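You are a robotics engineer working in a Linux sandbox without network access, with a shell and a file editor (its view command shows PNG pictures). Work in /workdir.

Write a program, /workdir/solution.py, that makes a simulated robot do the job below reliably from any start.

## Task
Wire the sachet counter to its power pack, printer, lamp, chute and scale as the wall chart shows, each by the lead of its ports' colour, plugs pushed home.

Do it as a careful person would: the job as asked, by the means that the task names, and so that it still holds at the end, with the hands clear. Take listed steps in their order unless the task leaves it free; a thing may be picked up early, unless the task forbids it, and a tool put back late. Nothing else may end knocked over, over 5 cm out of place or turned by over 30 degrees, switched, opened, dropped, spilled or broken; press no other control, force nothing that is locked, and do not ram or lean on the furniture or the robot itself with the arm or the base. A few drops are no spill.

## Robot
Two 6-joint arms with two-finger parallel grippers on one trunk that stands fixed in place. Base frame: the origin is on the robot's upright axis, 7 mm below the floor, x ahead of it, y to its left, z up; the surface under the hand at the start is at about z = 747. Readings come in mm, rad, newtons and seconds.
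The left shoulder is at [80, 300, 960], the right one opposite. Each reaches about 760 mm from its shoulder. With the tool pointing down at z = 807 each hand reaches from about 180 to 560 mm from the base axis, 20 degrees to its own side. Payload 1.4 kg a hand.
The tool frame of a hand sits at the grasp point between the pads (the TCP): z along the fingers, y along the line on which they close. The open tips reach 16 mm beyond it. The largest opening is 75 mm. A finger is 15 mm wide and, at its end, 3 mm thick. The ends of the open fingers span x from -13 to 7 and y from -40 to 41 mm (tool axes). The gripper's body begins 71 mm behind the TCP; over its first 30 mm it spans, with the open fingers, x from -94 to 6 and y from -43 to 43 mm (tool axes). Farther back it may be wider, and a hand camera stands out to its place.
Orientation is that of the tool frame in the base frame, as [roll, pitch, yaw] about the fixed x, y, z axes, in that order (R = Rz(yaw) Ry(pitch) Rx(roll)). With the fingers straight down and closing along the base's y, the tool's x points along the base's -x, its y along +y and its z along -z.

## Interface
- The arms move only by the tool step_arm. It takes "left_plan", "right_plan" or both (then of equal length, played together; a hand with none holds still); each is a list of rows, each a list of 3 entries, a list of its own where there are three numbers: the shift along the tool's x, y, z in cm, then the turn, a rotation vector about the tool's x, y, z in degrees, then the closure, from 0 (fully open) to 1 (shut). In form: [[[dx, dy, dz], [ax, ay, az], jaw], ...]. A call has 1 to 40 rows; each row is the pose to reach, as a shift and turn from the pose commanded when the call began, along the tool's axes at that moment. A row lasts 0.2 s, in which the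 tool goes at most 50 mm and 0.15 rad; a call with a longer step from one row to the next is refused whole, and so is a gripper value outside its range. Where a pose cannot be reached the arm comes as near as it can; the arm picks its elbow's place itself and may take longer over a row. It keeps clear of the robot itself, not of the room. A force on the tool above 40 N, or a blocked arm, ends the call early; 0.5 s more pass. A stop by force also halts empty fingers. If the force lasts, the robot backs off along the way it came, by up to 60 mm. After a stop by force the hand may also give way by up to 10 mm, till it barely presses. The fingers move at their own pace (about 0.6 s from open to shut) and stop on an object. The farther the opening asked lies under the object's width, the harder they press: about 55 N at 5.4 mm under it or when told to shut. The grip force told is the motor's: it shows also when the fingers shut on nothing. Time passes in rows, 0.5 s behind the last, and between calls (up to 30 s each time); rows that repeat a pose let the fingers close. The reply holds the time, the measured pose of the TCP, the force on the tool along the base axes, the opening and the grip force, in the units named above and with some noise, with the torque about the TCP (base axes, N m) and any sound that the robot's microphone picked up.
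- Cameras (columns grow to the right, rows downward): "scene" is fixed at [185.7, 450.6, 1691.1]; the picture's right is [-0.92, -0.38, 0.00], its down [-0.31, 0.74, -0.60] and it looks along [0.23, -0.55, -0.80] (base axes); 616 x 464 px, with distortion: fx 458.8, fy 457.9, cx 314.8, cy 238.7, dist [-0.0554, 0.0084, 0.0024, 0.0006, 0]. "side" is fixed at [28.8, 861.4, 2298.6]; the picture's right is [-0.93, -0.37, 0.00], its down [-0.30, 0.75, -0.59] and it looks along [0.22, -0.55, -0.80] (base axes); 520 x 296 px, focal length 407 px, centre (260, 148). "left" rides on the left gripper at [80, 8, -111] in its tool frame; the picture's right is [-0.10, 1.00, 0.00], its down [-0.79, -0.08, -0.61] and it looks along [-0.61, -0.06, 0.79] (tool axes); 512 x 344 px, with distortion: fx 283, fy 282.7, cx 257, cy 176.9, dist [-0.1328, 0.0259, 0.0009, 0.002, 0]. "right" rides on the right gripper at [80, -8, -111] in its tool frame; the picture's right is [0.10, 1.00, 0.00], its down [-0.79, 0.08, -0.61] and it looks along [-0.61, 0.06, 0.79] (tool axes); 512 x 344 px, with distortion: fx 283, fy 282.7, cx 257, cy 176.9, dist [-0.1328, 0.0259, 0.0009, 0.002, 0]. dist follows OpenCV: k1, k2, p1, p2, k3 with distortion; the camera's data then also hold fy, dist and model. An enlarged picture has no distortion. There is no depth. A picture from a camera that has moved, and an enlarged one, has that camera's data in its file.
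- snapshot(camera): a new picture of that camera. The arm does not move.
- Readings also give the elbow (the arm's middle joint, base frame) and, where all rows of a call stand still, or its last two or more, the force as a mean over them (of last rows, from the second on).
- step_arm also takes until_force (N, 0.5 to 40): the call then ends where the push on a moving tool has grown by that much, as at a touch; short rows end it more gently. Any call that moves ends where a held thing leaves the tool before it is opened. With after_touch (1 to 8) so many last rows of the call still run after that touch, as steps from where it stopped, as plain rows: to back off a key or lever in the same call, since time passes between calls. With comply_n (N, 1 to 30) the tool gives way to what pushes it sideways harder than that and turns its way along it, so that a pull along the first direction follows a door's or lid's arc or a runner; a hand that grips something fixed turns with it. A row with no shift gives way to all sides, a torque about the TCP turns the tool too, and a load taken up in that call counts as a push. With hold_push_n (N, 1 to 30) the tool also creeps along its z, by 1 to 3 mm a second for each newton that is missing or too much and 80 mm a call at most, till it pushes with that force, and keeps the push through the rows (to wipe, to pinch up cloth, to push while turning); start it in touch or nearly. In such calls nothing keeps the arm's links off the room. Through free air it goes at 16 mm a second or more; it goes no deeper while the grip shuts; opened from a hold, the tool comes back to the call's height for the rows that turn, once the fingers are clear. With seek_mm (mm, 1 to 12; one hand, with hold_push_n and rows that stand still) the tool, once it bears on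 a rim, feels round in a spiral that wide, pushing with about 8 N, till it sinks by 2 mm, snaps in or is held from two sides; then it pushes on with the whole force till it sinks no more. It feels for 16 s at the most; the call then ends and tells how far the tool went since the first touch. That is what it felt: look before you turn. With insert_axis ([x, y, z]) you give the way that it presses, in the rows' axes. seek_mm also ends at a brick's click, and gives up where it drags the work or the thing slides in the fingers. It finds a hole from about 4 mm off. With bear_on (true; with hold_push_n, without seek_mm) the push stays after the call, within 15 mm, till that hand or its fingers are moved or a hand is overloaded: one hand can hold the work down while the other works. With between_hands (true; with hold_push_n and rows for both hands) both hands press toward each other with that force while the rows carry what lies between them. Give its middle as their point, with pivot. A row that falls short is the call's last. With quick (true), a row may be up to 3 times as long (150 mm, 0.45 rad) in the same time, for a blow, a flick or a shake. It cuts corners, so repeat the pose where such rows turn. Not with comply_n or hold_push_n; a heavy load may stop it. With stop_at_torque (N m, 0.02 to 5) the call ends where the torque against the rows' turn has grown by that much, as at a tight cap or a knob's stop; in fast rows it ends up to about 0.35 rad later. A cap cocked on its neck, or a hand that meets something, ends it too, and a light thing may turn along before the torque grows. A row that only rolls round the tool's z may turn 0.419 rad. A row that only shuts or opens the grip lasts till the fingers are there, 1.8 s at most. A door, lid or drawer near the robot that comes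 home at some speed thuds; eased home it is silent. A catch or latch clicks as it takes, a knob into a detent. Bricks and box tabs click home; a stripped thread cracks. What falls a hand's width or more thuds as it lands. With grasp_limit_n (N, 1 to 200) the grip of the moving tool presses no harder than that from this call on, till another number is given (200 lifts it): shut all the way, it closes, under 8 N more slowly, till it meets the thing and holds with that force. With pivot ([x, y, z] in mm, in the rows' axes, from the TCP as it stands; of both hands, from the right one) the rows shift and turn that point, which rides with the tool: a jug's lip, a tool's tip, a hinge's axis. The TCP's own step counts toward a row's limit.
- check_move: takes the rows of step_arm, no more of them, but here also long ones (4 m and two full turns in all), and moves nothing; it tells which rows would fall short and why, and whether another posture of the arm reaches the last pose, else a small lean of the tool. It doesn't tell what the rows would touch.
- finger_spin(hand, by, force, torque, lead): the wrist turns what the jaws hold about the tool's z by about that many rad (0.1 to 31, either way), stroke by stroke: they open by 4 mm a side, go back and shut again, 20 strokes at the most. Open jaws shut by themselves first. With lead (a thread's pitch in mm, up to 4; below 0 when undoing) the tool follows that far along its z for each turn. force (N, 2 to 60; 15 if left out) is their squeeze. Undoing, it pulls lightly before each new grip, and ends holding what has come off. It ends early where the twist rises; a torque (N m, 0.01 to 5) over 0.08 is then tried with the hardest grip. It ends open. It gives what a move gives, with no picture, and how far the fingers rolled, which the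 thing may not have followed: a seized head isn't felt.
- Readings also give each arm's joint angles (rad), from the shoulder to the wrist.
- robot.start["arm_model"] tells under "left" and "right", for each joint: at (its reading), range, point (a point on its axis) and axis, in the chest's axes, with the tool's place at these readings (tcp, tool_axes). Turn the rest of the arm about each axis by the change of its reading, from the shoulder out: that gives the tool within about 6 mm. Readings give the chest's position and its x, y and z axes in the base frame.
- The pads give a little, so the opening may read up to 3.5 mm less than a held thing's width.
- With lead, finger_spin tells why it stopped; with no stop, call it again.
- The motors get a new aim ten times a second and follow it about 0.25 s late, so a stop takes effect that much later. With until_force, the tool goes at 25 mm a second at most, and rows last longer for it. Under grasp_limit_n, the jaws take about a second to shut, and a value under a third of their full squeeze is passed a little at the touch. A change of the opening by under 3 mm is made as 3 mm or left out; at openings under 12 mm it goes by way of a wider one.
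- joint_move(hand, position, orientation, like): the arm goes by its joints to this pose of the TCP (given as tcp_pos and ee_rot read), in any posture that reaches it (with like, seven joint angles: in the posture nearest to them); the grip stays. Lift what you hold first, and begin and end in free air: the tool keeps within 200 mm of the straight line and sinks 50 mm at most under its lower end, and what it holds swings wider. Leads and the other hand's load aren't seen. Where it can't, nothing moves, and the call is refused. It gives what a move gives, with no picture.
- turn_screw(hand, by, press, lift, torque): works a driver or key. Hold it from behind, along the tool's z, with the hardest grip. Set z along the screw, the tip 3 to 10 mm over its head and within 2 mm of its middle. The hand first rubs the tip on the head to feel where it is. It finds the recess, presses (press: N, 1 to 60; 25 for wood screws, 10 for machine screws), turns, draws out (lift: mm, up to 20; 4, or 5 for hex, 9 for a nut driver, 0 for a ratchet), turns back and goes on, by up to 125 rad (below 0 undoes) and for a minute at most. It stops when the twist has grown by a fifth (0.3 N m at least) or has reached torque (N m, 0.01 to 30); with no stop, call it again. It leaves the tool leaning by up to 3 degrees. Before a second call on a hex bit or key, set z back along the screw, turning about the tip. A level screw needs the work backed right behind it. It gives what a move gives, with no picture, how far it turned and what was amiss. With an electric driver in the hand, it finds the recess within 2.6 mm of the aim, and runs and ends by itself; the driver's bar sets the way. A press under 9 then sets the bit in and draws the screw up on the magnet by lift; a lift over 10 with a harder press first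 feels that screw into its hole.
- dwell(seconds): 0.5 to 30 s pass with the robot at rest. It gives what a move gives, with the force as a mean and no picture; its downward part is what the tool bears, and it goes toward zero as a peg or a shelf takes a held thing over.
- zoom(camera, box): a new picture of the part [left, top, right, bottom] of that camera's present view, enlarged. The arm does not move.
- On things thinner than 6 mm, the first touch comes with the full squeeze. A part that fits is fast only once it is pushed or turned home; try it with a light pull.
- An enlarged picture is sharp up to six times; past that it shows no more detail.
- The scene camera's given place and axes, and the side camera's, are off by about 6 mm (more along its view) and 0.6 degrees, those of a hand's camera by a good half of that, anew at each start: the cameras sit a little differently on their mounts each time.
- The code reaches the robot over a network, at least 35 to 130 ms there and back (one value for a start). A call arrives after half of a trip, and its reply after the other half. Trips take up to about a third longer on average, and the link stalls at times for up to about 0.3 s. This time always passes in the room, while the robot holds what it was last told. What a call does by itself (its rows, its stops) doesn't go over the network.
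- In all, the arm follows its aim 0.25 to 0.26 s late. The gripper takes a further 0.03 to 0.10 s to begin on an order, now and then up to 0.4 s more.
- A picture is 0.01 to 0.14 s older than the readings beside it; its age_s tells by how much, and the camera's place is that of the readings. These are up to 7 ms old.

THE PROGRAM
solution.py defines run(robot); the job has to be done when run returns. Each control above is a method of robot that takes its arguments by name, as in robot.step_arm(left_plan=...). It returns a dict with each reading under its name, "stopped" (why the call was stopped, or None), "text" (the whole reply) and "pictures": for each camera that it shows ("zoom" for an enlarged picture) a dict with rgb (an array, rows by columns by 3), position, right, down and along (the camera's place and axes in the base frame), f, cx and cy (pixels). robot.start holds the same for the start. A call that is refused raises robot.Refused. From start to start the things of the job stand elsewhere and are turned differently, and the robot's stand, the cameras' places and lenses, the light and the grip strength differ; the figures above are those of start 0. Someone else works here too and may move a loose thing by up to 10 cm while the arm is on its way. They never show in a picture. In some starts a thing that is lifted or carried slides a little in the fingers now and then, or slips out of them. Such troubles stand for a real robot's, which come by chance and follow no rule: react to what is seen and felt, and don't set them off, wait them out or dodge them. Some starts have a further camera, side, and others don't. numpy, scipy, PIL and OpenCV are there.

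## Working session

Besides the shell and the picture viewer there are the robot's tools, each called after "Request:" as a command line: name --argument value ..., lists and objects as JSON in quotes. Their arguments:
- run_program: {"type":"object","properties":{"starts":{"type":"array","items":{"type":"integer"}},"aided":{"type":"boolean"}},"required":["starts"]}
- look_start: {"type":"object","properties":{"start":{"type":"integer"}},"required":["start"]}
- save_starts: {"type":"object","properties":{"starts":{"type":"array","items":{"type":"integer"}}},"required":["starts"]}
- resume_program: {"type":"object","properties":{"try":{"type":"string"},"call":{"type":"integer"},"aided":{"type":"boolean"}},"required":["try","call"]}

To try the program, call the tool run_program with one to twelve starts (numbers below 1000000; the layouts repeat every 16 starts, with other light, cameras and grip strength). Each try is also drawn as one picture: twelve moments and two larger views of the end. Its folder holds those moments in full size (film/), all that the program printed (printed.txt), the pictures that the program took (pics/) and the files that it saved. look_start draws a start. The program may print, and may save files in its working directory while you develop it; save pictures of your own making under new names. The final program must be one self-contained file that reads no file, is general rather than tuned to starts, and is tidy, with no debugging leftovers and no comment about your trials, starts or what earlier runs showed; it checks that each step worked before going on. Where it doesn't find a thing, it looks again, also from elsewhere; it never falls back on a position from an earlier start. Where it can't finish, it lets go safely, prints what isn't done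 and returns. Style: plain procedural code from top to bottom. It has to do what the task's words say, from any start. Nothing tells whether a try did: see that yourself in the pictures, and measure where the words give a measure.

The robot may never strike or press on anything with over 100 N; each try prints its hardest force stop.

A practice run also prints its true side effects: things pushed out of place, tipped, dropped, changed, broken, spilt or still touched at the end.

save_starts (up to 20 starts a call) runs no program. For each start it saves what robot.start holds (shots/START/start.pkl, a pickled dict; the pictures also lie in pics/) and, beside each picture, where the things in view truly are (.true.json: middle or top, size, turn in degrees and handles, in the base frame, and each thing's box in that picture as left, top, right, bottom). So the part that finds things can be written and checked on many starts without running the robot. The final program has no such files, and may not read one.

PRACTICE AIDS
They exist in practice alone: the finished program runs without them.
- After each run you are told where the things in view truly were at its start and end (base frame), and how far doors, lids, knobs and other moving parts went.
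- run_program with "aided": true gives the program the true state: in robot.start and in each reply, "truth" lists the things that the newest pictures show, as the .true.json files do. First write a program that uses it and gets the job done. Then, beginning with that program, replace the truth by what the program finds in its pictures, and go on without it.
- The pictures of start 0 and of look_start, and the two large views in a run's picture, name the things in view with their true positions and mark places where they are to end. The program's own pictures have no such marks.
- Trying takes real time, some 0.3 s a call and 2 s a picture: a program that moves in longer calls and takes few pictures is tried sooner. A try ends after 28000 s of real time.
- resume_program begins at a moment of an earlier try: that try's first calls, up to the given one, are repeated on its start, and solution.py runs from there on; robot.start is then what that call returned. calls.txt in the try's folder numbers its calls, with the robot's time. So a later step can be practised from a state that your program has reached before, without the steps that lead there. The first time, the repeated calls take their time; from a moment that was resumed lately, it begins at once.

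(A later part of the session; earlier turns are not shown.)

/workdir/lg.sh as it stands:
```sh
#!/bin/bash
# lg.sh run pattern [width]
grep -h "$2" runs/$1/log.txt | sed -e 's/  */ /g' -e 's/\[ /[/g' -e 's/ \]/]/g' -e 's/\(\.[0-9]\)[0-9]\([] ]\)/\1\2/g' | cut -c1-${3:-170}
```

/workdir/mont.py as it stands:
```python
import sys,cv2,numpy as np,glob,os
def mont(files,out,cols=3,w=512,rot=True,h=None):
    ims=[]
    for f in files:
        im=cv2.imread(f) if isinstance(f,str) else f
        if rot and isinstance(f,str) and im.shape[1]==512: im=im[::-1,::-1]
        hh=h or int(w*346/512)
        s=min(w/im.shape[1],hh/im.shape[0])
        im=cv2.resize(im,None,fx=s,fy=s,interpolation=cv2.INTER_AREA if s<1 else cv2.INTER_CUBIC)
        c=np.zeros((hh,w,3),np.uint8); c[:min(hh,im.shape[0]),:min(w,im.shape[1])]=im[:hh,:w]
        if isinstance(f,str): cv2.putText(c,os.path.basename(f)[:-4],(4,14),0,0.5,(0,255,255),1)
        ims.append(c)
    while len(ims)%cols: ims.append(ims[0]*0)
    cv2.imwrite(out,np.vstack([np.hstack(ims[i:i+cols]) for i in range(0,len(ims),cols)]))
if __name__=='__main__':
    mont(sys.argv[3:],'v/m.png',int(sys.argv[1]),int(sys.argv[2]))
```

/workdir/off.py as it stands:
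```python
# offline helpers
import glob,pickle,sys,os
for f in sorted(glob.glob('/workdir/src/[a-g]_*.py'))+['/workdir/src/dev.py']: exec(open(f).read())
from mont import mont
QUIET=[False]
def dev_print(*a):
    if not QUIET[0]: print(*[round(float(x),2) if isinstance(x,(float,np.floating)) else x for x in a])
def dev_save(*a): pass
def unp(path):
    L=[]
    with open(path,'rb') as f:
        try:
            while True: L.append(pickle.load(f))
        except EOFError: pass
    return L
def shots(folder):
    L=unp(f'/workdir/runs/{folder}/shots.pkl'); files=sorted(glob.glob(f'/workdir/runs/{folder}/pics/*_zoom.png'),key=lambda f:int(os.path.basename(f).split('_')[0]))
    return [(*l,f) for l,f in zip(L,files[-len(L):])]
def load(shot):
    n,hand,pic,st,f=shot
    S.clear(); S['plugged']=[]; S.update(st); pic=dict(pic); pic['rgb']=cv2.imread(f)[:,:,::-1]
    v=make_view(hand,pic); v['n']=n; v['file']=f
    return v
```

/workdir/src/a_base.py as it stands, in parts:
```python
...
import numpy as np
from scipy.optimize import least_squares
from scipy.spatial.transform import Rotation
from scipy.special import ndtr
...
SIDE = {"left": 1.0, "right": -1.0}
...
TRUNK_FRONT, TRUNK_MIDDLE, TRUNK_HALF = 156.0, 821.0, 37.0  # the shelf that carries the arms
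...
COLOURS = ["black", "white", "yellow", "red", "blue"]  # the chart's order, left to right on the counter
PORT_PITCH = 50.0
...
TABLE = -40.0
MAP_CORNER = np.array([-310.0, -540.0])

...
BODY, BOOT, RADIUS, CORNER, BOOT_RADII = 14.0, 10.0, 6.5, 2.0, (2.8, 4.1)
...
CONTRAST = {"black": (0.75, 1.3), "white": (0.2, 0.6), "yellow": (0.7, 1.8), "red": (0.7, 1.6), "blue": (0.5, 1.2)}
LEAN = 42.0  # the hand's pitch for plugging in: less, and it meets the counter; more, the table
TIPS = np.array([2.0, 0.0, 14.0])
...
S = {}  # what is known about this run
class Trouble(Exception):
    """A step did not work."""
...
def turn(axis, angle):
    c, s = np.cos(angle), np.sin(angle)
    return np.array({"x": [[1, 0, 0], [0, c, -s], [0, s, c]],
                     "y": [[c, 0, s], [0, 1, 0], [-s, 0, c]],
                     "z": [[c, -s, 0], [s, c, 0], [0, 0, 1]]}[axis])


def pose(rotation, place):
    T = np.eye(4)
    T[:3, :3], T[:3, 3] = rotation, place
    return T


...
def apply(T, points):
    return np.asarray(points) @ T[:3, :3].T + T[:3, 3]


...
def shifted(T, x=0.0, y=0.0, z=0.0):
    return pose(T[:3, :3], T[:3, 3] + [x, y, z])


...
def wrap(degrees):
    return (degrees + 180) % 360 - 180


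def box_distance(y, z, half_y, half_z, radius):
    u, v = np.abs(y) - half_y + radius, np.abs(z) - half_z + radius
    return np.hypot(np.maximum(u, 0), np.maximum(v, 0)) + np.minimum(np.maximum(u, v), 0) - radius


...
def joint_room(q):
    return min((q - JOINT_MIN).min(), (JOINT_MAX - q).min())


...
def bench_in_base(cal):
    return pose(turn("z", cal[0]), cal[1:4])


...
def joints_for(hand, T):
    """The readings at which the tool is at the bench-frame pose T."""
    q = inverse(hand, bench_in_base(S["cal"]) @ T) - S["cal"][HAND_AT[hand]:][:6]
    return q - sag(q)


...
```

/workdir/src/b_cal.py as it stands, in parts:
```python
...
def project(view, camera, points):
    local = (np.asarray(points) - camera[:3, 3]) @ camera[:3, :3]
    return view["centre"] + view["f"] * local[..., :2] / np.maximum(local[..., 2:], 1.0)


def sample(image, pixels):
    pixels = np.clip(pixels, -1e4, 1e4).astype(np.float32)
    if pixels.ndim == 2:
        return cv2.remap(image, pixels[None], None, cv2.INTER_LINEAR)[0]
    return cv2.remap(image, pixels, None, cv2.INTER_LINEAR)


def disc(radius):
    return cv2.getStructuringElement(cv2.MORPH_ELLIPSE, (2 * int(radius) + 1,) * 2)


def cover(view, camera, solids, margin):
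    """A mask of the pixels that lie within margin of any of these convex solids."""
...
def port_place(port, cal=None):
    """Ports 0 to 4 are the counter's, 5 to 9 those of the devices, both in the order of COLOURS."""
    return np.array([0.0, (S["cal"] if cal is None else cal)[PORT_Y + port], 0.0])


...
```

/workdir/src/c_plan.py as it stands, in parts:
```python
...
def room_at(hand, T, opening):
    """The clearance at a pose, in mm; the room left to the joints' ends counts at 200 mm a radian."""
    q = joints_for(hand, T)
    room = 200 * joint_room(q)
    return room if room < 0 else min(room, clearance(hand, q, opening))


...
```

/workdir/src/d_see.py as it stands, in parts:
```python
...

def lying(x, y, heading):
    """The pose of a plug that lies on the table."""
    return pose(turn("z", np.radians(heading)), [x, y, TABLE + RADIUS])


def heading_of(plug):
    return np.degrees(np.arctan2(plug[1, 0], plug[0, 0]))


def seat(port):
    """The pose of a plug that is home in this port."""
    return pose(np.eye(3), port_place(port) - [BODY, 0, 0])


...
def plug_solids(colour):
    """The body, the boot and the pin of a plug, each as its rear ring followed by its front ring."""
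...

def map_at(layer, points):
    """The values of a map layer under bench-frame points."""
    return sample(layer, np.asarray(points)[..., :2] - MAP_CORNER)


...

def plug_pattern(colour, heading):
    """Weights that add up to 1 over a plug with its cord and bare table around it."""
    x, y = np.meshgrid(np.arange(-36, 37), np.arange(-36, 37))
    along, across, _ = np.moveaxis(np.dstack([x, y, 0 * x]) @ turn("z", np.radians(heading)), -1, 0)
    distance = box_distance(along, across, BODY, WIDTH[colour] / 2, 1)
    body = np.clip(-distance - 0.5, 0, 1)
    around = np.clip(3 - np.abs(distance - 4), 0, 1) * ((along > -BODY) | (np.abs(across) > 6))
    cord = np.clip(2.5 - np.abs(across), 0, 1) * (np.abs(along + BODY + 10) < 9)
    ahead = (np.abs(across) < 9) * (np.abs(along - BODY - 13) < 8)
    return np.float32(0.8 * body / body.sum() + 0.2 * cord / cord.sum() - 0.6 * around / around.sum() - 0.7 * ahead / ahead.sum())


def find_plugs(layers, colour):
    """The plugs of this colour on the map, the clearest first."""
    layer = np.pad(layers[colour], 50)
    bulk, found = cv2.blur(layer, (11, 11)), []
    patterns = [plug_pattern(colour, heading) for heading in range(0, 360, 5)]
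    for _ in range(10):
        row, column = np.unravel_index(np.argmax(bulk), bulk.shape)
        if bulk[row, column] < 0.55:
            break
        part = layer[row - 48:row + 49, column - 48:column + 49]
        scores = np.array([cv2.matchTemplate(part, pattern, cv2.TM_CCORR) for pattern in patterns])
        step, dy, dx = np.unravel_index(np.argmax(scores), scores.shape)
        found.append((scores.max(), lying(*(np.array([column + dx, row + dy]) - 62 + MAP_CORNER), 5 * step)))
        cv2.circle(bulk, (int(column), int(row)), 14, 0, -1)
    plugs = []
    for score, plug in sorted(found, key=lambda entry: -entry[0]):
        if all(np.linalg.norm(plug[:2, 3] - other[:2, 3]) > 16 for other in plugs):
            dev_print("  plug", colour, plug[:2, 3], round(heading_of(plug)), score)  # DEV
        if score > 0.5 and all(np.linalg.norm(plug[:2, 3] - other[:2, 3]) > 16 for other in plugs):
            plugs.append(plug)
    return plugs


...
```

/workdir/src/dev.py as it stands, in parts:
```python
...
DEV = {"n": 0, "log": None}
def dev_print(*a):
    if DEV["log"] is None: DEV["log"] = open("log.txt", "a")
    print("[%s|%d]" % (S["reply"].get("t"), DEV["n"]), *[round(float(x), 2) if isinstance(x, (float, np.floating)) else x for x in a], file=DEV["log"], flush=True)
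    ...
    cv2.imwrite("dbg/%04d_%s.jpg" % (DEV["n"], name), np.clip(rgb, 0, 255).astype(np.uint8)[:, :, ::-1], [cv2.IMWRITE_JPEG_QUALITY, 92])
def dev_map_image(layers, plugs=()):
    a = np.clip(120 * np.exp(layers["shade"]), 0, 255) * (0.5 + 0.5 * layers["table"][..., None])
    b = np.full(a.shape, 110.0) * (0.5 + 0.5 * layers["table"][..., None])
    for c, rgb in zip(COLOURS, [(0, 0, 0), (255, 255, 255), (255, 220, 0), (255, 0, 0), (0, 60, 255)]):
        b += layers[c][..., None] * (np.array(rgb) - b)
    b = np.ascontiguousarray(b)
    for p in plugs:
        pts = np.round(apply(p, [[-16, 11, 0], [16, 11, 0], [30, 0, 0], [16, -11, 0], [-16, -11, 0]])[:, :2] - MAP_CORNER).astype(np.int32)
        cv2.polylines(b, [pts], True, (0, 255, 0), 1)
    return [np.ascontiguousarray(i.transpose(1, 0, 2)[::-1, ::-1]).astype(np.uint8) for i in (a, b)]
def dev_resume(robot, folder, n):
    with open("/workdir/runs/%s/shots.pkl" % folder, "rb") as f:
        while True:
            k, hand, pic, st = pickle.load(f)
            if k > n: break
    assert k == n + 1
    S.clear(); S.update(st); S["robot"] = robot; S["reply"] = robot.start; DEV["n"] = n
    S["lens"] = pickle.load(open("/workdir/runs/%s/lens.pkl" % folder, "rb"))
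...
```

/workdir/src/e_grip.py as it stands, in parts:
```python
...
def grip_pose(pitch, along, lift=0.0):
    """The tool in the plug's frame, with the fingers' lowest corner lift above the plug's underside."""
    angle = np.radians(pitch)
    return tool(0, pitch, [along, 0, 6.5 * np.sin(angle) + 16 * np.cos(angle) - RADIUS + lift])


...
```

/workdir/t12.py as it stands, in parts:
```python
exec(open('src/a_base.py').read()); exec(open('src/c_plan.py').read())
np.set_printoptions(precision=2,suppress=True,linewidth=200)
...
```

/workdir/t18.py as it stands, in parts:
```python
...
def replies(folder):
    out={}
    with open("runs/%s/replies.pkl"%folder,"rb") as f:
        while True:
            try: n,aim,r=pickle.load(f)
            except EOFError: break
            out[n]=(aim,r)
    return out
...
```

```bash
cd /workdir; ls runs/014_start0/dbg | tr '\n' ' '; ./lg.sh 014_start0 "|2[2-4][0-9]\]" 150 | head -40; python3 - <<'EOF'
from off import *
for n,aim,r in unp('runs/014_start0/replies.pkl'):
    if 228<=n<=247: print(n,r['left_width'],r['left_gripper_force'],r['left_wrist_force'])
EOF
python3 mont.py 3 500 runs/014_start0/dbg/02[2-5]*fit.jpg
```

```text
0104_map.jpg 0109_fit.jpg 0112_fit.jpg 0119_fit.jpg 0123_fit.jpg 0141_fit.jpg 0163_map.jpg 0168_fit.jpg 0171_fit.jpg 0177_fit.jpg 0182_fit.jpg 0197_fit.jpg 0220_map.jpg 0225_fit.jpg 0228_fit.jpg 0234_fit.jpg 0238_fit.jpg 0255_fit.jpg 0272_fit.jpg 0289_fit.jpg 0306_fit.jpg 0328_fit.jpg [219.2|220] plug black [-147. 250.] 100 0.86
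[219.2|220] plug black [-219. -165.] -100 0.68
[219.2|220] plug black [-142. 233.] -65 0.62
[219.2|220] plug black [-211. 335.] 60 0.59
[219.2|220] plug black [-221. 318.] -125 0.57
[219.2|220] plug black [-177. 161.] -130 0.53
[219.2|220] plug black [-148. 474.] -100 0.45
[219.2|220] plug white [-110. -147.] -85 0.94
[219.2|220] plug white [-127. 277.] 110 0.83
[219.2|220] plug yellow [-233. -171.] -110 0.6
[219.2|220] plug yellow [-225. -142.] -125 0.46
[219.2|220] plug yellow [-215. -126.] 65 0.41
[219.2|220] plug red [-42. 123.] 90 0.96
[219.2|220] plug red [-22. -308.] -75 0.96
[219.2|220] plug blue [-102. -341.] -40 0.97
[219.2|220] plug blue [-214. -175.] -125 0.44
[219.2|220] choose left black [-219. -165. -33.5] 0 1
[230.0|224] plug black [-219. -176.] -100 0.81
[230.0|225] fit black [-0.0 -2.2 2.9 -6.3 0.4 -0.0] 1.28
[232.6|228] fit black [0.6 1.0 -0.3 -0. 1.1 3.8] 1.23
[232.6|228] plug at [-215.9 -166.1 -28.4] -97.3 tilt 1.18
[233.6|229] steer [-10. -0. -48. 82. 0. -24.] [-8. 0. -53. 92. 2. -27.] [0.8 0.8 -0.6 -0.0 -0.2 0.9]
[234.6|230] steer [0. 38. 0. -32. 0. 0.] [-0. 37. -4. -27. -0. -0.] [1.1 1.0 -0.6 0.3 -0.7 1.1]
[235.7|231] down [0.4 0.3 -0.2 0.5 -0.7 1.9]
[238.6|234] fit black [-0.4 -8.3 0.6 1.5 -0.4 2.7] 0.86
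[238.6|234] taken 12.0 1.44
[244.8|238] fit black [0.1 3.2 0.1 0.3 0.5 0.6] 0.51
[244.8|238] HELD [-0.4 -5.0 0.7 3.2 0.0 3.4] 12.0
[244.8|239] port 0 [-0.0 -0.0 -0.0 -0.1 -0.3 -0.6] {0: 0.9, 1: 0.98, 2: 0.88, 6: 0.98}
[246.2|240] steer [-19. 43. -46. -51. 0. -40.] [-18. 38. -37. -53. 4. -28.] [-0.0 -0.0 0.7 -2.1 1.6 0.0]
[247.0|241] steer [-8. -0. -0. -10. -25. -18.] [-6. -1. -3. -2. -16. -12.] [-0.4 -0.0 0.0 -0.4 1.0 1.1]
[247.8|242] steer [0. -0. -0. 0. -6. -6.] [1. 1. -2. 2. -1. 1.] [-0.4 0.0 0.0 -0.5 0.8 0.7]
[248.6|243] steer [0. -0. 0. 0. -6. -6.] [-1. -1. 2. 6. -15. -10.] [-0.6 0.6 -0.8 -2.9 -0.8 -0.4]
[249.3|244] steer [-4. 0. 0. -9. 0. 0.] [-2. 2. -3. 2. 2. 1.] [-0.5 0.6 -0.6 -2.2 -0.1 -0.5]
[250.1|245] steer [0. 11. -0. -38. 16. 0.] [3. 15. 4. -22. 11. 1.] [-0.1 0.2 -0.3 -5.8 1.2 -5.3]
[250.1|245] PECK black [-5.2 -0.1 -0.5] [-3.8 1.2 -5.3] [-0.1 0.2 -0.3]
[251.8|246] PUSH 5 [20.6 -4.0 14.7] [-3.4 0.8 -0.1] [-1.2 -4.5 0.7]
[253.6|247] PUSH 8 [19.2 -3.7 14.4] [-14.3 2.7 1.8] [-0.7 -3.6 0.8]
[255.2|248] PUSH 11 [19.9 -3.6 14.6] [-20.4 2.7 3.9] [-0.8 -3.5 0.8]
[256.8|249] PUSH 14 [19.7 -3.6 14.7] [-22.7 4.3 1.3] [-0.6 -3.5 1.0]
229 25.1 0.0 [-1.0, 3.4, 1.1]
230 25.1 0.1 [0.0, 0.3, 0.8]
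231 24.9 0.1 [-0.9, 0.3, 7.9]
232 12.0 55.3 [-0.3, -0.9, 3.5]
233 12.0 55.0 [-1.9, -0.6, -3.1]
236 12.0 54.5 [0.2, -1.3, -0.4]
237 12.0 55.0 [-2.5, 1.0, 0.4]
240 12.0 55.2 [-2.2, 1.5, 0.7]
241 12.0 54.4 [0.4, -0.6, 0.0]
242 12.0 55.3 [-1.7, 0.2, -0.9]
243 1.7 54.9 [0.6, -0.3, -0.9]
244 1.7 55.1 [-1.0, -0.2, 0.4]
245 1.7 54.7 [-1.6, 0.1, 0.0]
246 1.7 54.7 [-3.2, 1.5, -0.1]
247 1.7 54.9 [-13.5, 5.5, 1.8]
```

View /workdir/v/m.png

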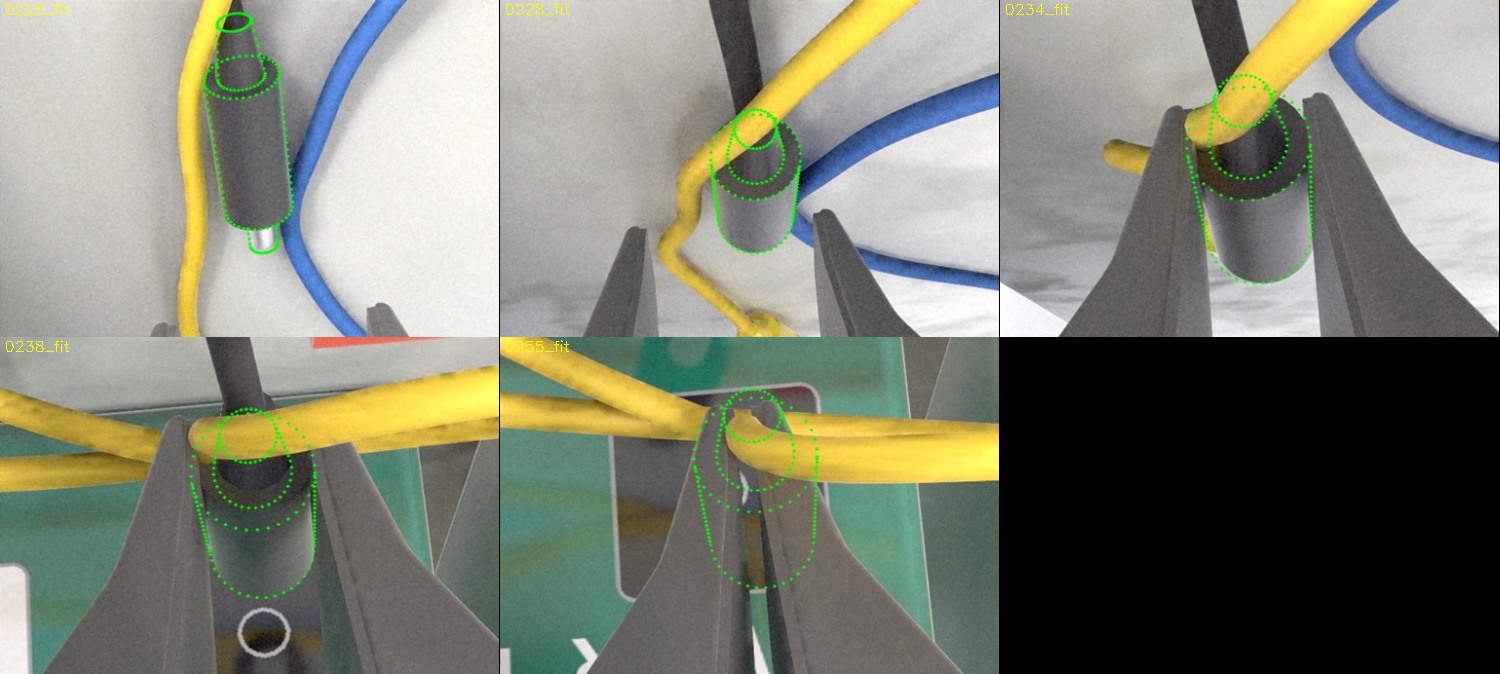

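```bash
cd /workdir; cat > t19.py <<'EOF'
from off import *
import json
sh=shots("014_start0")[-1]; load(sh)
G=grip_pose(42,-13.5); V=grip_pose(0,-2)
for name,cal in [("near-left",(0.0,470,200)),("far-right",(0.0,560,-50)),("mid",(0,510,60)),("yaw-",(-0.21,470,-55)),("yaw+",(0.22,550,130))]:
    S["cal"][:3]=cal; S["cal"][14:]=0
    print(name,"ports", {h:[p for p in (5,6,0,1,2,3,4,7,8,9) if room_at(h,shifted(seat(p)@G,x=-25),13)>5 and joint_room(joints_for(h,seat(p)@G))>0.1] for h in SIDE})
    for x in (-60,-130,-200):
        row=[]
        for y in (150,50,-50,-150,-250,-350,-430):
            ok=[h for h in range(-180,181,10) if room_at("right",lying(x,y,h)@G,28)>6]
            row.append("%4d:%4d..%-4d"%(y,min(ok),max(ok)) if ok else "%4d:   none   "%y)
        print("  ",x,*row)
EOF
export OMP_NUM_THREADS=1 OPENBLAS_NUM_THREADS=1; time python3 t19.py; python3 - <<'EOF'
import json,glob
import numpy as np
t=[]
for f in sorted(glob.glob('/workdir/shots/*/pics/*scene.true.json')):
    d=json.load(open(f)); L=d if isinstance(d,list) else d.get('things')
    t+= [(x['name'],x.get('tilt')) for x in L if 'plug' in x['name'] and abs(x.get('tilt') or 0)>8]
print(t)
print([x for x in L if 'plug' in x['name']][:1])
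EOF
python3 mont.py 1 1080 runs/014_start0/dbg/0220_map.jpg
```

```text
near-left ports {'left': [5, 6, 0, 1, 2, 3, 4, 7, 8], 'right': [3, 4, 7, 8, 9]}
   -60  150:   none      50:  30..80    -50: -10..70   -150: -50..70   -250: -60..70   -350: -60..60   -430: -60..30  
   -130  150:   none      50:  20..110   -50: -20..120  -150: -40..110  -250: -50..110  -350: -60..100  -430: -70..30  
   -200  150:   none      50:  60..130   -50:  60..160  -150:  60..150  -250:  60..140  -350:  60..120  -430: -60..-60 
far-right ports {'left': [5, 6, 0, 1, 2, 3], 'right': [0, 1, 2, 3, 4, 7, 8, 9]}
   -60  150: -10..70     50: -40..70    -50: -60..60   -150: -60..60   -250: -60..60   -350: -60..60   -430: -60..30  
   -130  150: -30..110    50: -60..110   -50: -60..100  -150: -80..100  -250: -90..90   -350:-100..80   -430:-100..20  
   -200  150: -40..140    50: -50..140   -50: -60..120  -150: -70..110  -250: -90..90   -350:-110..70   -430:-120..20  
mid ports {'left': [5, 6, 0, 1, 2, 3, 4, 7], 'right': [1, 2, 3, 4, 7, 8, 9]}
   -60  150:  20..80     50: -20..70    -50: -50..70   -150: -70..60   -250: -60..60   -350: -60..60   -430: -60..30  
   -130  150:  10..110    50: -30..110   -50: -50..110  -150: -60..100  -250: -70..100  -350: -90..90   -430:-100..30  
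   -200  150:  40..130    50: -40..150   -50: -40..140  -150: -50..130  -250: -60..110  -350: -80..90   -430:-100..-40 
yaw- ports {'left': [5, 6, 0, 1, 2, 3, 4], 'right': [0, 1, 2, 3, 4, 7, 8, 9]}
   -60  150: -10..80     50: -40..70    -50: -50..70   -150: -60..60   -250: -60..60   -350: -60..60   -430: -60..-20 
   -130  150: -20..120    50: -30..120   -50: -40..110  -150: -50..100  -250: -60..100  -350: -90..80   -430:-100..-60 
   -200  150:  50..160    50:  60..160   -50:  70..150  -150:  80..130  -250:  90..100  -350:   none    -430:   none   
yaw+ ports {'left': [5, 6, 0, 1, 2, 3, 4, 7], 'right': [2, 3, 4, 7, 8, 9]}
   -60  150:   none      50: -10..70    -50: -40..60   -150: -60..60   -250: -60..60   -350: -60..60   -430: -60..30  
   -130  150:  10..80     50: -20..100   -50: -50..100  -150: -70..100  -250: -90..100  -350:-100..90   -430:-100..30  
   -200  150:  10..110    50: -40..130   -50: -60..130  -150: -70..120  -250: -80..100  -350:-100..90   -430:-110..30  
[('black plug', 90), ('black plug', 90), ('white plug', 90), ('white plug', 90), ('yellow plug', 90), ('red plug', 90), ('red plug', 90), ('blue plug', 90), ('blue plug', 90), ('black plug', 90), ('black plug', 90), ('white plug', 90), ('white plug', 90), ('yellow plug', 90), ('yellow plug', 90), ('red plug', 90), ('red plug', 90), ('blue plug', 90), ('blue plug', 90), ('black plug', 90), ('black plug', 89), ('white plug', 90), ('white plug', 90), ('yellow plug', 90), ('yellow plug', 90), ('red plug', 90), ('red plug', 90), ('blue plug', 90), ('blue plug', 90), ('black plug', 90), ('black plug', 90), ('white plug', 90), ('white plug', 90), ('yellow plug', 90), ('yellow plug', 90), ('red plug', 88), ('red plug', 90), ('blue plug', 90), ('blue plug', 90), ('black plug', 90), ('black plug', 90), ('white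 plug', 90), ('white plug', 90), ('yellow plug', 90), ('yellow plug', 90), ('red plug', 90), ('red plug', 88), ('blue plug', 90), ('blue plug', 90), ('black plug', 90), ('black plug', 90), ('white plug', 90), ('white plug', 90), ('yellow plug', 90), ('yellow plug', 90), ('red plug', 88), ('red plug', 90), ('blue plug', 90), ('blue plug', 90), ('black plug', 90), ('black plug', 90), ('white plug', 90), ('white plug', 90), ('yellow plug', 90), ('yellow plug', 90), ('red plug', 90), ('red plug', 90), ('blue plug', 90), ('blue plug', 90), ('black plug', 90), ('black plug', 90), ('white plug', 90), ('white plug', 90), ('yellow plug', 90), ('yellow plug', 90), ('red plug', 90), ('red plug', 90), ('blue plug', 88), ('blue plug', 90), ('black plug', 90), ('black plug', 90), ('white plug', 90), ('white plug', 90), ('yellow plug', 90), ('yellow plug', 90), ('red plug', 90), ('red plug', 90), ('blue plug', 90), ('blue plug', 90), ('black plug', 90), ('black plug', 89), ('white plug', 90), ('white plug', 90), ('yellow plug', 90), ('yellow plug', 90), ('red plug', 90), ('red plug', 90), ('blue plug', 90), ('blue plug', 90), ('black plug', 90), ('black plug', 87), ('white plug', 88), ('white plug', 90), ('yellow plug', 90), ('yellow plug', 90), ('red plug', 90), ('red plug', 90), ('blue plug', 88), ('blue plug', 90), ('black plug', 90), ('black plug', 90), ('white plug', 90), ('white plug', 90), ('yellow plug', 90), ('yellow plug', 90), ('red plug', 90), ('red plug', 90), ('blue plug', 90), ('blue plug', 90), ('black plug', 90), ('black plug', 90), ('white plug', 90), ('white plug', 90), ('yellow plug', 90), ('yellow plug', 90), ('red plug', 90), ('red plug', 90), ('blue plug', 90), ('blue plug', 90), ('black plug', 90), ('black plug', 87), ('white plug', 88), ('white plug', 90), ('yellow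 plug', 90), ('yellow plug', 90), ('red plug', 90), ('red plug', 90), ('blue plug', 88), ('blue plug', 90), ('black plug', 90), ('black plug', 90), ('white plug', 90), ('white plug', 90), ('yellow plug', 90), ('yellow plug', 90), ('red plug', 90), ('red plug', 90), ('blue plug', 88), ('blue plug', 89), ('black plug', 90), ('black plug', 90), ('white plug', 90), ('white plug', 90), ('yellow plug', 90), ('yellow plug', 90), ('red plug', 90), ('red plug', 90), ('blue plug', 83), ('blue plug', 90), ('black plug', 90), ('black plug', 90), ('white plug', 90), ('white plug', 90), ('yellow plug', 90), ('red plug', 90), ('red plug', 90), ('blue plug', 90), ('blue plug', 90), ('black plug', 90), ('black plug', 90), ('white plug', 90), ('white plug', 90), ('yellow plug', 90), ('yellow plug', 90), ('red plug', 90), ('red plug', 90), ('blue plug', 90), ('blue plug', 90), ('black plug', 90), ('black plug', 90), ('white plug', 90), ('white plug', 90), ('yellow plug', 90), ('yellow plug', 90), ('red plug', 90), ('red plug', 90), ('blue plug', 90), ('blue plug', 90), ('black plug', 90), ('black plug', 90), ('white plug', 90), ('white plug', 90), ('yellow plug', 90), ('yellow plug', 90), ('red plug', 90), ('red plug', 90), ('blue plug', 90), ('blue plug', 90), ('black plug', 90), ('black plug', 90), ('white plug', 90), ('white plug', 90), ('yellow plug', 90), ('yellow plug', 90), ('red plug', 90), ('red plug', 90), ('blue plug', 90), ('blue plug', 90), ('black plug', 90), ('black plug', 90), ('white plug', 90), ('white plug', 90), ('yellow plug', 90), ('yellow plug', 90), ('red plug', 90), ('red plug', 90), ('blue plug', 90), ('blue plug', 90), ('black plug', 90), ('black plug', 90), ('white plug', 90), ('white plug', 90), ('yellow plug', 90), ('yellow plug', 90), ('red plug', 90), ('red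 plug', 90), ('blue plug', 88), ('black plug', 90), ('black plug', 90), ('white plug', 90), ('white plug', 90), ('yellow plug', 90), ('red plug', 90), ('red plug', 90), ('blue plug', 90), ('black plug', 90), ('black plug', 90), ('white plug', 90), ('white plug', 90), ('yellow plug', 90), ('yellow plug', 90), ('red plug', 90), ('red plug', 90), ('blue plug', 90), ('blue plug', 90), ('black plug', 90), ('black plug', 90), ('white plug', 90), ('white plug', 90), ('yellow plug', 90), ('yellow plug', 90), ('red plug', 90), ('red plug', 90), ('blue plug', 90), ('blue plug', 90), ('black plug', 90), ('black plug', 90), ('white plug', 90), ('white plug', 90), ('yellow plug', 90), ('yellow plug', 90), ('red plug', 88), ('red plug', 90), ('blue plug', 90), ('blue plug', 90), ('black plug', 90), ('black plug', 90), ('white plug', 90), ('white plug', 90), ('yellow plug', 90), ('yellow plug', 90), ('red plug', 90), ('red plug', 88), ('blue plug', 90), ('blue plug', 90), ('black plug', 90), ('black plug', 90), ('white plug', 90), ('white plug', 90), ('yellow plug', 90), ('yellow plug', 90), ('red plug', 88), ('red plug', 90), ('blue plug', 90), ('blue plug', 90), ('black plug', 90), ('black plug', 90), ('white plug', 90), ('white plug', 90), ('yellow plug', 90), ('yellow plug', 90), ('red plug', 90), ('red plug', 90), ('blue plug', 90), ('blue plug', 90), ('black plug', 90), ('black plug', 90), ('white plug', 90), ('white plug', 90), ('yellow plug', 90), ('yellow plug', 90), ('red plug', 90), ('red plug', 90), ('blue plug', 88), ('blue plug', 90), ('black plug', 90), ('black plug', 90), ('white plug', 90), ('white plug', 90), ('yellow plug', 90), ('yellow plug', 90), ('red plug', 90), ('red plug', 90), ('blue plug', 90), ('blue plug', 90)]
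[{'name': 'black plug', 'centre': [377.0, 362.0, 742.0], 'size': [13.0, 13.0, 48.0], 'yaw': 36.0, 'tilt': 90, 'foot_top_z': [734.0, 750.0], 'box': [281, 340, 286, 355]}]
real	0m0.803s
user	0m0.753s
sys	0m0.024s
```

View /workdir/v/m.png

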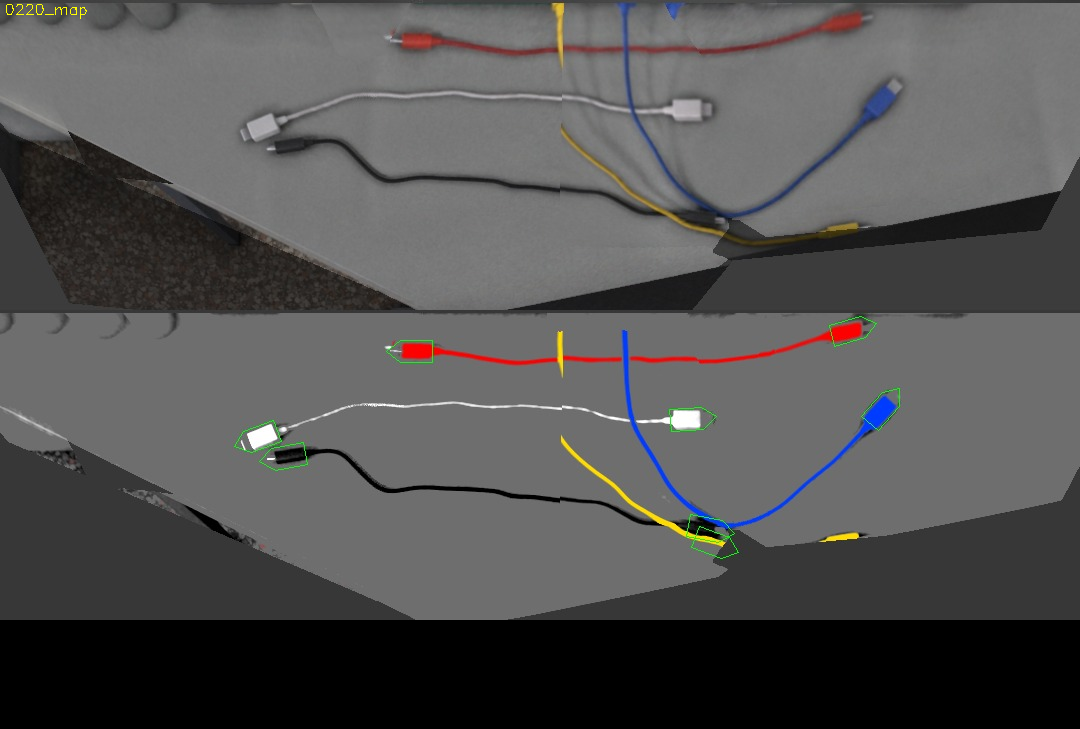

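```bash
cd /workdir; cp -r src src_v1; python3 - <<'EOF'
p='src/d_see.py'; s=open(p).read()
a=s.index('def map_at('); b=s.index('def plug_pattern(')
s=s[:a]+'''def map_grid():
    x, y = np.meshgrid(np.arange(MAP_CORNER[0], -3), np.arange(MAP_CORNER[1], -MAP_CORNER[1]))
    return np.dstack([x, y, 0 * x + TABLE + 5])


def to_edge(points):
    """How far points lie inside the table's slanting front edge."""
    return S["edge"][2] - np.asarray(points)[..., :2] @ S["edge"][:2]


def top_view(view, grid):
    """A view as seen from above: its log ratio to the bare table nearby, what is seen and what is bare."""
    pixels, eye = project(view, view["camera"], grid), view["camera"][:3, 3]
    share = (eye[2] + S["cal"][3] - TRUNK_MIDDLE - TRUNK_HALF) / (eye[2] - grid[0, 0, 2])
    past_trunk = apply(bench_in_base(S["cal"]), eye + max(share, 0.0) * (grid - eye))[..., 0] > TRUNK_FRONT + 5
    seen = (sample(view["free"], pixels) > 0.99) & past_trunk & (to_edge(grid) > 6)
    if seen.sum() < 2000:
        raise Trouble("the %s camera does not see the table" % view["hand"])
    shade = np.log(sample(cv2.GaussianBlur(view["image"], (0, 0), 0.7), pixels) + 4)
    shade = (shade - np.median(shade[seen], axis=0)) * seen[..., None]
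    grey = shade.mean(2)
    level = cv2.medianBlur(np.uint8(np.clip(128 + 100 * grey, 0, 255)), 61) / 100 - 1.28
    bare = np.uint8(seen & (np.ptp(cv2.blur(shade, (3, 3)), axis=2) < 0.1) & (np.abs(grey - level) < 0.1) & (level > -0.7))
    bare = cv2.morphologyEx(cv2.medianBlur(bare, 3), cv2.MORPH_OPEN, disc(4))
    weight = np.float32(bare * (np.abs(grey - level) < 0.06))
    ground = cv2.GaussianBlur(shade * weight[..., None], (0, 0), 14) / (cv2.GaussianBlur(weight, (0, 0), 14) + 1e-4)[..., None]
    return shade, ground, seen, bare


def find_edge(views):
    """Fits a line to where the bare table ends at the front left."""
    grid = map_grid()
    _, _, seen, bare = (np.sum(part, axis=0) for part in zip(*[top_view(view, grid) for view in views]))
    left, lines = (grid[..., 1] > 2 * PORT_PITCH) & (seen > 0), []
    for angle in np.radians(np.arange(0, 60, 0.5)):
        normal = np.array([-np.cos(angle), np.sin(angle)])
        votes = np.bincount(np.int32(grid[left][:, :2] @ normal), bare[left] / seen[left] - 0.5)
        step = np.correlate(np.pad(votes, 25), np.repeat([1, -1], 25))
        lines.append((step.max(), *normal, np.argmax(step)))
    S["edge"] = np.array(max(lines)[1:])
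    dev_print("edge", max(lines))  # DEV


def raised(points, eye, colour):
    """Moves points of the top view up their lines of sight, to where a plugged cord hangs."""
    ports = [port_place(port)[:2] for port in S["plugged"] if COLOURS[port % 5] == colour]
    true = points
    for _ in range(3 * bool(ports)):
        out = np.clip((cdist(true[:, :2], ports).min(1) - 2 * BODY - BOOT) / HANG, 0, 1)
        true = points + (eye - points) * (-points[:, 2] * (1 - out) ** 3 * (1 + 3 * out) / (eye[2] - points[:, 2]))[:, None]
    return true


def make_map(views):
    """For each colour, how much each square mm of the table looks like that lead, and the lead's points."""
    grid, sheets = map_grid(), []
    seated = [apply(seat(port), solid) for port in S["plugged"] for solid in plug_solids(COLOURS[port % 5])[:2]]
    weights = (grid[..., 0] > WEIGHTS[0]) & (grid[..., 1] > port_place(5)[1] + WEIGHTS[1])
    for view in views:
        shade, ground, seen, _ = top_view(view, grid)
        grey = shade.mean(2)
        thin_dark = cv2.morphologyEx(np.where(seen, grey, -3), cv2.MORPH_CLOSE, disc(14)) - grey
        thin_light = grey - cv2.morphologyEx(np.where(seen, grey, 3), cv2.MORPH_OPEN, disc(16))
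        r, g, b = rgb = np.moveaxis(shade - ground, -1, 0)
        sheet = {"black": np.minimum(-rgb.max(0), thin_dark + 0.1), "white": np.minimum(rgb.min(0), thin_light),
                 "yellow": np.minimum(r, g) - b, "red": r - np.maximum(g, b), "blue": b - (r + 2 * g) / 3}
        loose = seen & ~weights & (sample(cover(view, view["camera"], seated, 3), project(view, view["camera"], grid)) == 0)
        for colour in COLOURS:
            full = np.clip(cv2.blur(sheet[colour] * loose, (9, 9))[:, :-9].max(), *CONTRAST[colour])
            sheet[colour] = np.clip(sheet[colour] / full / 0.6 - (0.6 if colour == "black" else 0.4), 0, 1) * loose
        inner = np.minimum(cv2.distanceTransform(np.uint8(seen), cv2.DIST_L2, 3), 30)
        sheet["eye"] = view["camera"][:3, 3]
        sheet["worth"] = inner / np.linalg.norm(grid - sheet["eye"], axis=2) ** 2
        sheets.append(sheet)
    best, layers, clouds = np.max([sheet["worth"] for sheet in sheets], axis=0), {}, {}
    for colour in COLOURS:
        layers[colour] = np.float32(np.max([sheet[colour] * (sheet["worth"] == best) for sheet in sheets], axis=0))
        points = np.concatenate([raised(grid[(cv2.blur(sheet[colour], (3, 3)) > 0.4) & (sheet["worth"] > 0.8 * best)],
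                                        sheet["eye"], colour) for sheet in sheets])
        points = points[points[:, 0] < -9]
        clouds[colour] = np.unique(np.round(points / 2) * 2, axis=0)
    return layers, clouds


def trace(cloud, start=None):
    """The middle line of a lead, in steps of STEP mm, from near start to the far end of what is seen."""
    points = np.unique(cloud[:, :2], axis=0)
    if len(points) == 0:
        return points
    spans = cdist(points, points)
    links = np.where(spans < 30, spans + spans ** 2 / 10, 0)
    if start is None:
        parts = connected_components(links)[1]
        start = points[np.argmax(np.bincount(parts)[parts])]
    far, before = dijkstra(links, indices=np.argmin(cdist(points, [start[:2]])), return_predecessors=True)
    chain = [np.argmax(np.where(np.isfinite(far), far, -1))]
    while before[chain[0]] >= 0:
        chain.insert(0, before[chain[0]])
    near = np.exp(-(spans[chain] / 6) ** 2)
    line = near @ points / near.sum(1, keepdims=True)
    run = np.r_[0, np.cumsum(np.linalg.norm(np.diff(line, axis=0), axis=1))]
    return np.array([np.interp(np.arange(0, run[-1] + 1, STEP), run, part) for part in line.T]).T


def cord_at(cloud, place, heading):
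    """The pose of the piece of cord nearest to place that points about along heading, or None."""
    for reach in (12, 12, 12):
        points = cloud[np.linalg.norm(cloud[:, :2] - place, axis=1) < reach, :2]
        if len(points) < 8:
            return None
        place = points.mean(0)
    spreads, axes = np.linalg.eigh(np.cov(points.T))
    if spreads[0] > 2.6 ** 2 or spreads[1] < 5.5 ** 2:
        return None
    return lying(*place, heading + wrap(2 * (bearing(axes[:, 1]) - heading)) / 2, CORD)


'''+s[b:]
s=s.replace('''def lying(x, y, heading):
    """The pose of a plug that lies on the table."""
    return pose(turn("z", np.radians(heading)), [x, y, TABLE + RADIUS])


def heading_of(plug):
    return np.degrees(np.arctan2(plug[1, 0], plug[0, 0]))
''','''def lying(x, y, heading, radius=RADIUS):
    """The pose of a plug, or of a piece of cord, that lies on the table."""
    return pose(turn("z", np.radians(heading)), [x, y, TABLE + radius])


def heading_of(plug):
    return bearing(plug[:2, 0])
''')
s=s.replace('''        if all(np.linalg.norm(plug[:2, 3] - other[:2, 3]) > 16 for other in plugs):
            dev_print("  plug", colour, plug[:2, 3], round(heading_of(plug)), score)  # DEV
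        if score > 0.5 and all(np.linalg.norm(plug[:2, 3] - other[:2, 3]) > 16 for other in plugs):
''','''        if all(np.linalg.norm(plug[:2, 3] - other[:2, 3]) > 16 for other in plugs) and score > 0.5: dev_print("  plug", colour, plug[:2, 3], round(heading_of(plug)), score)  # DEV
        if score > 0.66 and all(np.linalg.norm(plug[:2, 3] - other[:2, 3]) > 16 for other in plugs):
''')
open(p,'w').write(s)
p='src/a_base.py'; s=open(p).read()
s=s.replace('''from scipy.spatial.transform''','''from scipy.sparse.csgraph import connected_components, dijkstra
from scipy.spatial import cKDTree
from scipy.spatial.distance import cdist
from scipy.spatial.transform''')
s=s.replace('''from scipy.optimize''','''from scipy.ndimage import uniform_filter
from scipy.optimize''')
s=s.replace('''MAP_CORNER = np''','''WEIGHTS = (-40.0, 42.0)  # the check weights stand beyond this x, and this far left of the power pack's port
MAP_CORNER = np''')
s=s.replace('''LEAN = 42.0''','''CORD = 2.0  # radius
LEAD = 425.0  # from plug to plug
HANG = 170.0  # the length over which a plugged cord comes down to the table
STEP = 5.0
LEAN = 42.0''')
s=s.replace('''def box_distance(''','''def bearing(vectors):
    return np.degrees(np.arctan2(vectors[..., 1], vectors[..., 0]))


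def box_distance(''')
open(p,'w').write(s)
p='src/dev.py'; s=open(p).read()
a=s.index('def dev_map_image'); b=s.index('def dev_resume')
s=s[:a]+'''def dev_map_image(views, clouds, plugs=(), lines=(), marks=()):
    grid = map_grid(); a = np.zeros(grid.shape); best = np.zeros(grid.shape[:2])
    for view in views:
        shade, ground, seen, _ = top_view(view, grid)
        w = np.minimum(cv2.distanceTransform(np.uint8(seen), cv2.DIST_L2, 3), 30) / np.linalg.norm(grid - view["camera"][:3, 3], axis=2) ** 2
        a[w > best] = np.clip(120 * np.exp(shade - ground), 0, 255)[w > best]; best = np.maximum(best, w)
    b = np.ascontiguousarray(np.full(a.shape, 110.0) * (best > 0)[..., None]); a = np.ascontiguousarray(a)
    px = lambda p: np.round(np.asarray(p)[..., :2] - MAP_CORNER).astype(np.int32)
    for c, rgb in zip(COLOURS, [(0, 0, 0), (255, 255, 255), (255, 220, 0), (255, 0, 0), (0, 60, 255)]):
        for p in px(clouds[c]): b[max(p[1] - 1, 0):p[1] + 1, max(p[0] - 1, 0):p[0] + 1] = rgb
    for line in lines: cv2.polylines(b, [px(line)], False, (0, 255, 255), 1)
    shape = [[-16, 11, 0], [16, 11, 0], [30, 0, 0], [16, -11, 0], [-16, -11, 0]]
    for p in plugs: cv2.polylines(a, [px(apply(p, shape))], True, (0, 255, 0), 1)
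    for p in marks: cv2.polylines(a, [px(apply(p, 0.7 * np.array(shape)))], True, (255, 0, 255), 2)
    return [np.ascontiguousarray(i.transpose(1, 0, 2)[::-1, ::-1]).astype(np.uint8) for i in (a, b)]
'''+s[b:]
open(p,'w').write(s)
EOF
sed -i "s/S\['plugged'\]=\[\]; S.update(st)/S['plugged']=[]; S['edge']=np.array([0,0,999.]); S.update(st)/" off.py
cat > t20.py <<'EOF'
from off import *
import time
def surveys(folder):
    sh=shots(folder); out=[]; cur=[]
    for s in sh:
        if abs(s[2]['f']-sh_f(sh))<8 and s[2]['position'][2]>1030: cur.append(s)
        elif cur: out.append(cur); cur=[]
    if cur: out.append(cur)
    return [c for c in out if len(c)>=6]
def sh_f(sh):
    fs=[round(s[2]['f']) for s in sh if s[2]['position'][2]>1030 and s[0]>60]
    return max(set(fs),key=fs.count)
if __name__=="__main__":
  ims=[]
  for folder in sys.argv[1:]:
    for k,sv in enumerate(surveys(folder)):
        views=[load(s) for s in sv]; t=time.time()
        QUIET[0]=k>0
        find_edge(views); t1=time.time(); QUIET[0]=True
        L,C=make_map(views); t2=time.time()
        plugs={c:find_plugs(L,c) for c in COLOURS}
        lines=[trace(C[c],plugs[c][0][:2,3] if plugs[c] else trace(C[c])[-1]) for c in COLOURS]
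        print(folder,k,[len(plugs[c]) for c in COLOURS],[5*len(l) for l in lines],[len(C[c]) for c in COLOURS],round(t1-t,1),round(t2-t1,1),round(time.time()-t2,1))
    ims.append(np.hstack(dev_map_image(views,C,sum(plugs.values(),[]),lines)))
  cv2.imwrite('v/m.png',cv2.resize(np.vstack(ims)[:,:,::-1],None,fx=0.85,fy=0.85,interpolation=cv2.INTER_AREA))
EOF
export OMP_NUM_THREADS=1 OPENBLAS_NUM_THREADS=1; python3 t20.py 014_start0 014_start5 014_start3 014_start6 014_start10 014_start11
```

```text
edge (9240.0, -0.8910065241883679, 0.45399049973954675, 332)
014_start0 0 [2, 2, 2, 3, 2] [450, 450, 450, 455, 455] [997, 710, 833, 916, 997] 1.0 1.4 1.0
014_start0 1 [2, 2, 2, 2, 1] [455, 460, 450, 455, 410] [990, 673, 811, 899, 871] 0.9 1.5 0.9
014_start0 2 [1, 2, 1, 2, 1] [465, 460, 405, 465, 410] [989, 721, 990, 882, 864] 0.9 1.5 1.0
edge (10237.0, -0.898794046299167, 0.4383711467890774, 328)
014_start5 0 [2, 2, 2, 3, 2] [460, 335, 455, 455, 450] [1080, 745, 846, 959, 916] 1.0 1.5 1.0
014_start5 1 [2, 2, 2, 2, 1] [460, 240, 455, 460, 410] [1069, 692, 847, 896, 916] 1.0 1.5 1.1
014_start5 2 [1, 2, 1, 2, 1] [455, 245, 410, 460, 410] [1069, 707, 938, 907, 909] 1.0 1.4 1.0
edge (9949.416666666666, -0.8910065241883679, 0.45399049973954675, 330)
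014_start3 0 [2, 2, 2, 2, 2] [455, 455, 450, 455, 455] [1048, 779, 817, 928, 926] 1.0 1.5 1.0
014_start3 1 [2, 2, 2, 3, 1] [455, 450, 455, 455, 410] [1057, 790, 745, 949, 802] 1.0 1.5 0.9
014_start3 2 [2, 2, 1, 2, 1] [455, 450, 410, 455, 410] [1088, 782, 892, 931, 796] 1.0 1.5 0.8
edge (9891.916666666668, -0.8949343616020251, 0.44619781310980877, 329)
014_start6 0 [2, 2, 2, 2, 2] [465, 45, 455, 450, 455] [1147, 832, 826, 936, 1052] 1.0 1.5 1.1
edge (10466.25, -0.8910065241883679, 0.45399049973954675, 333)
014_start10 0 [2, 2, 2, 2, 2] [455, 75, 450, 450, 455] [911, 694, 747, 839, 986] 0.9 1.5 1.0
edge (8829.333333333334, -0.898794046299167, 0.4383711467890774, 332)
014_start11 0 [3, 2, 2, 2, 2] [450, 445, 450, 455, 460] [1011, 706, 651, 826, 959] 0.9 1.5 1.0
014_start11 1 [1, 1, 2, 2, 2] [430, 445, 455, 455, 455] [952, 645, 629, 841, 928] 0.9 1.5 1.1
```

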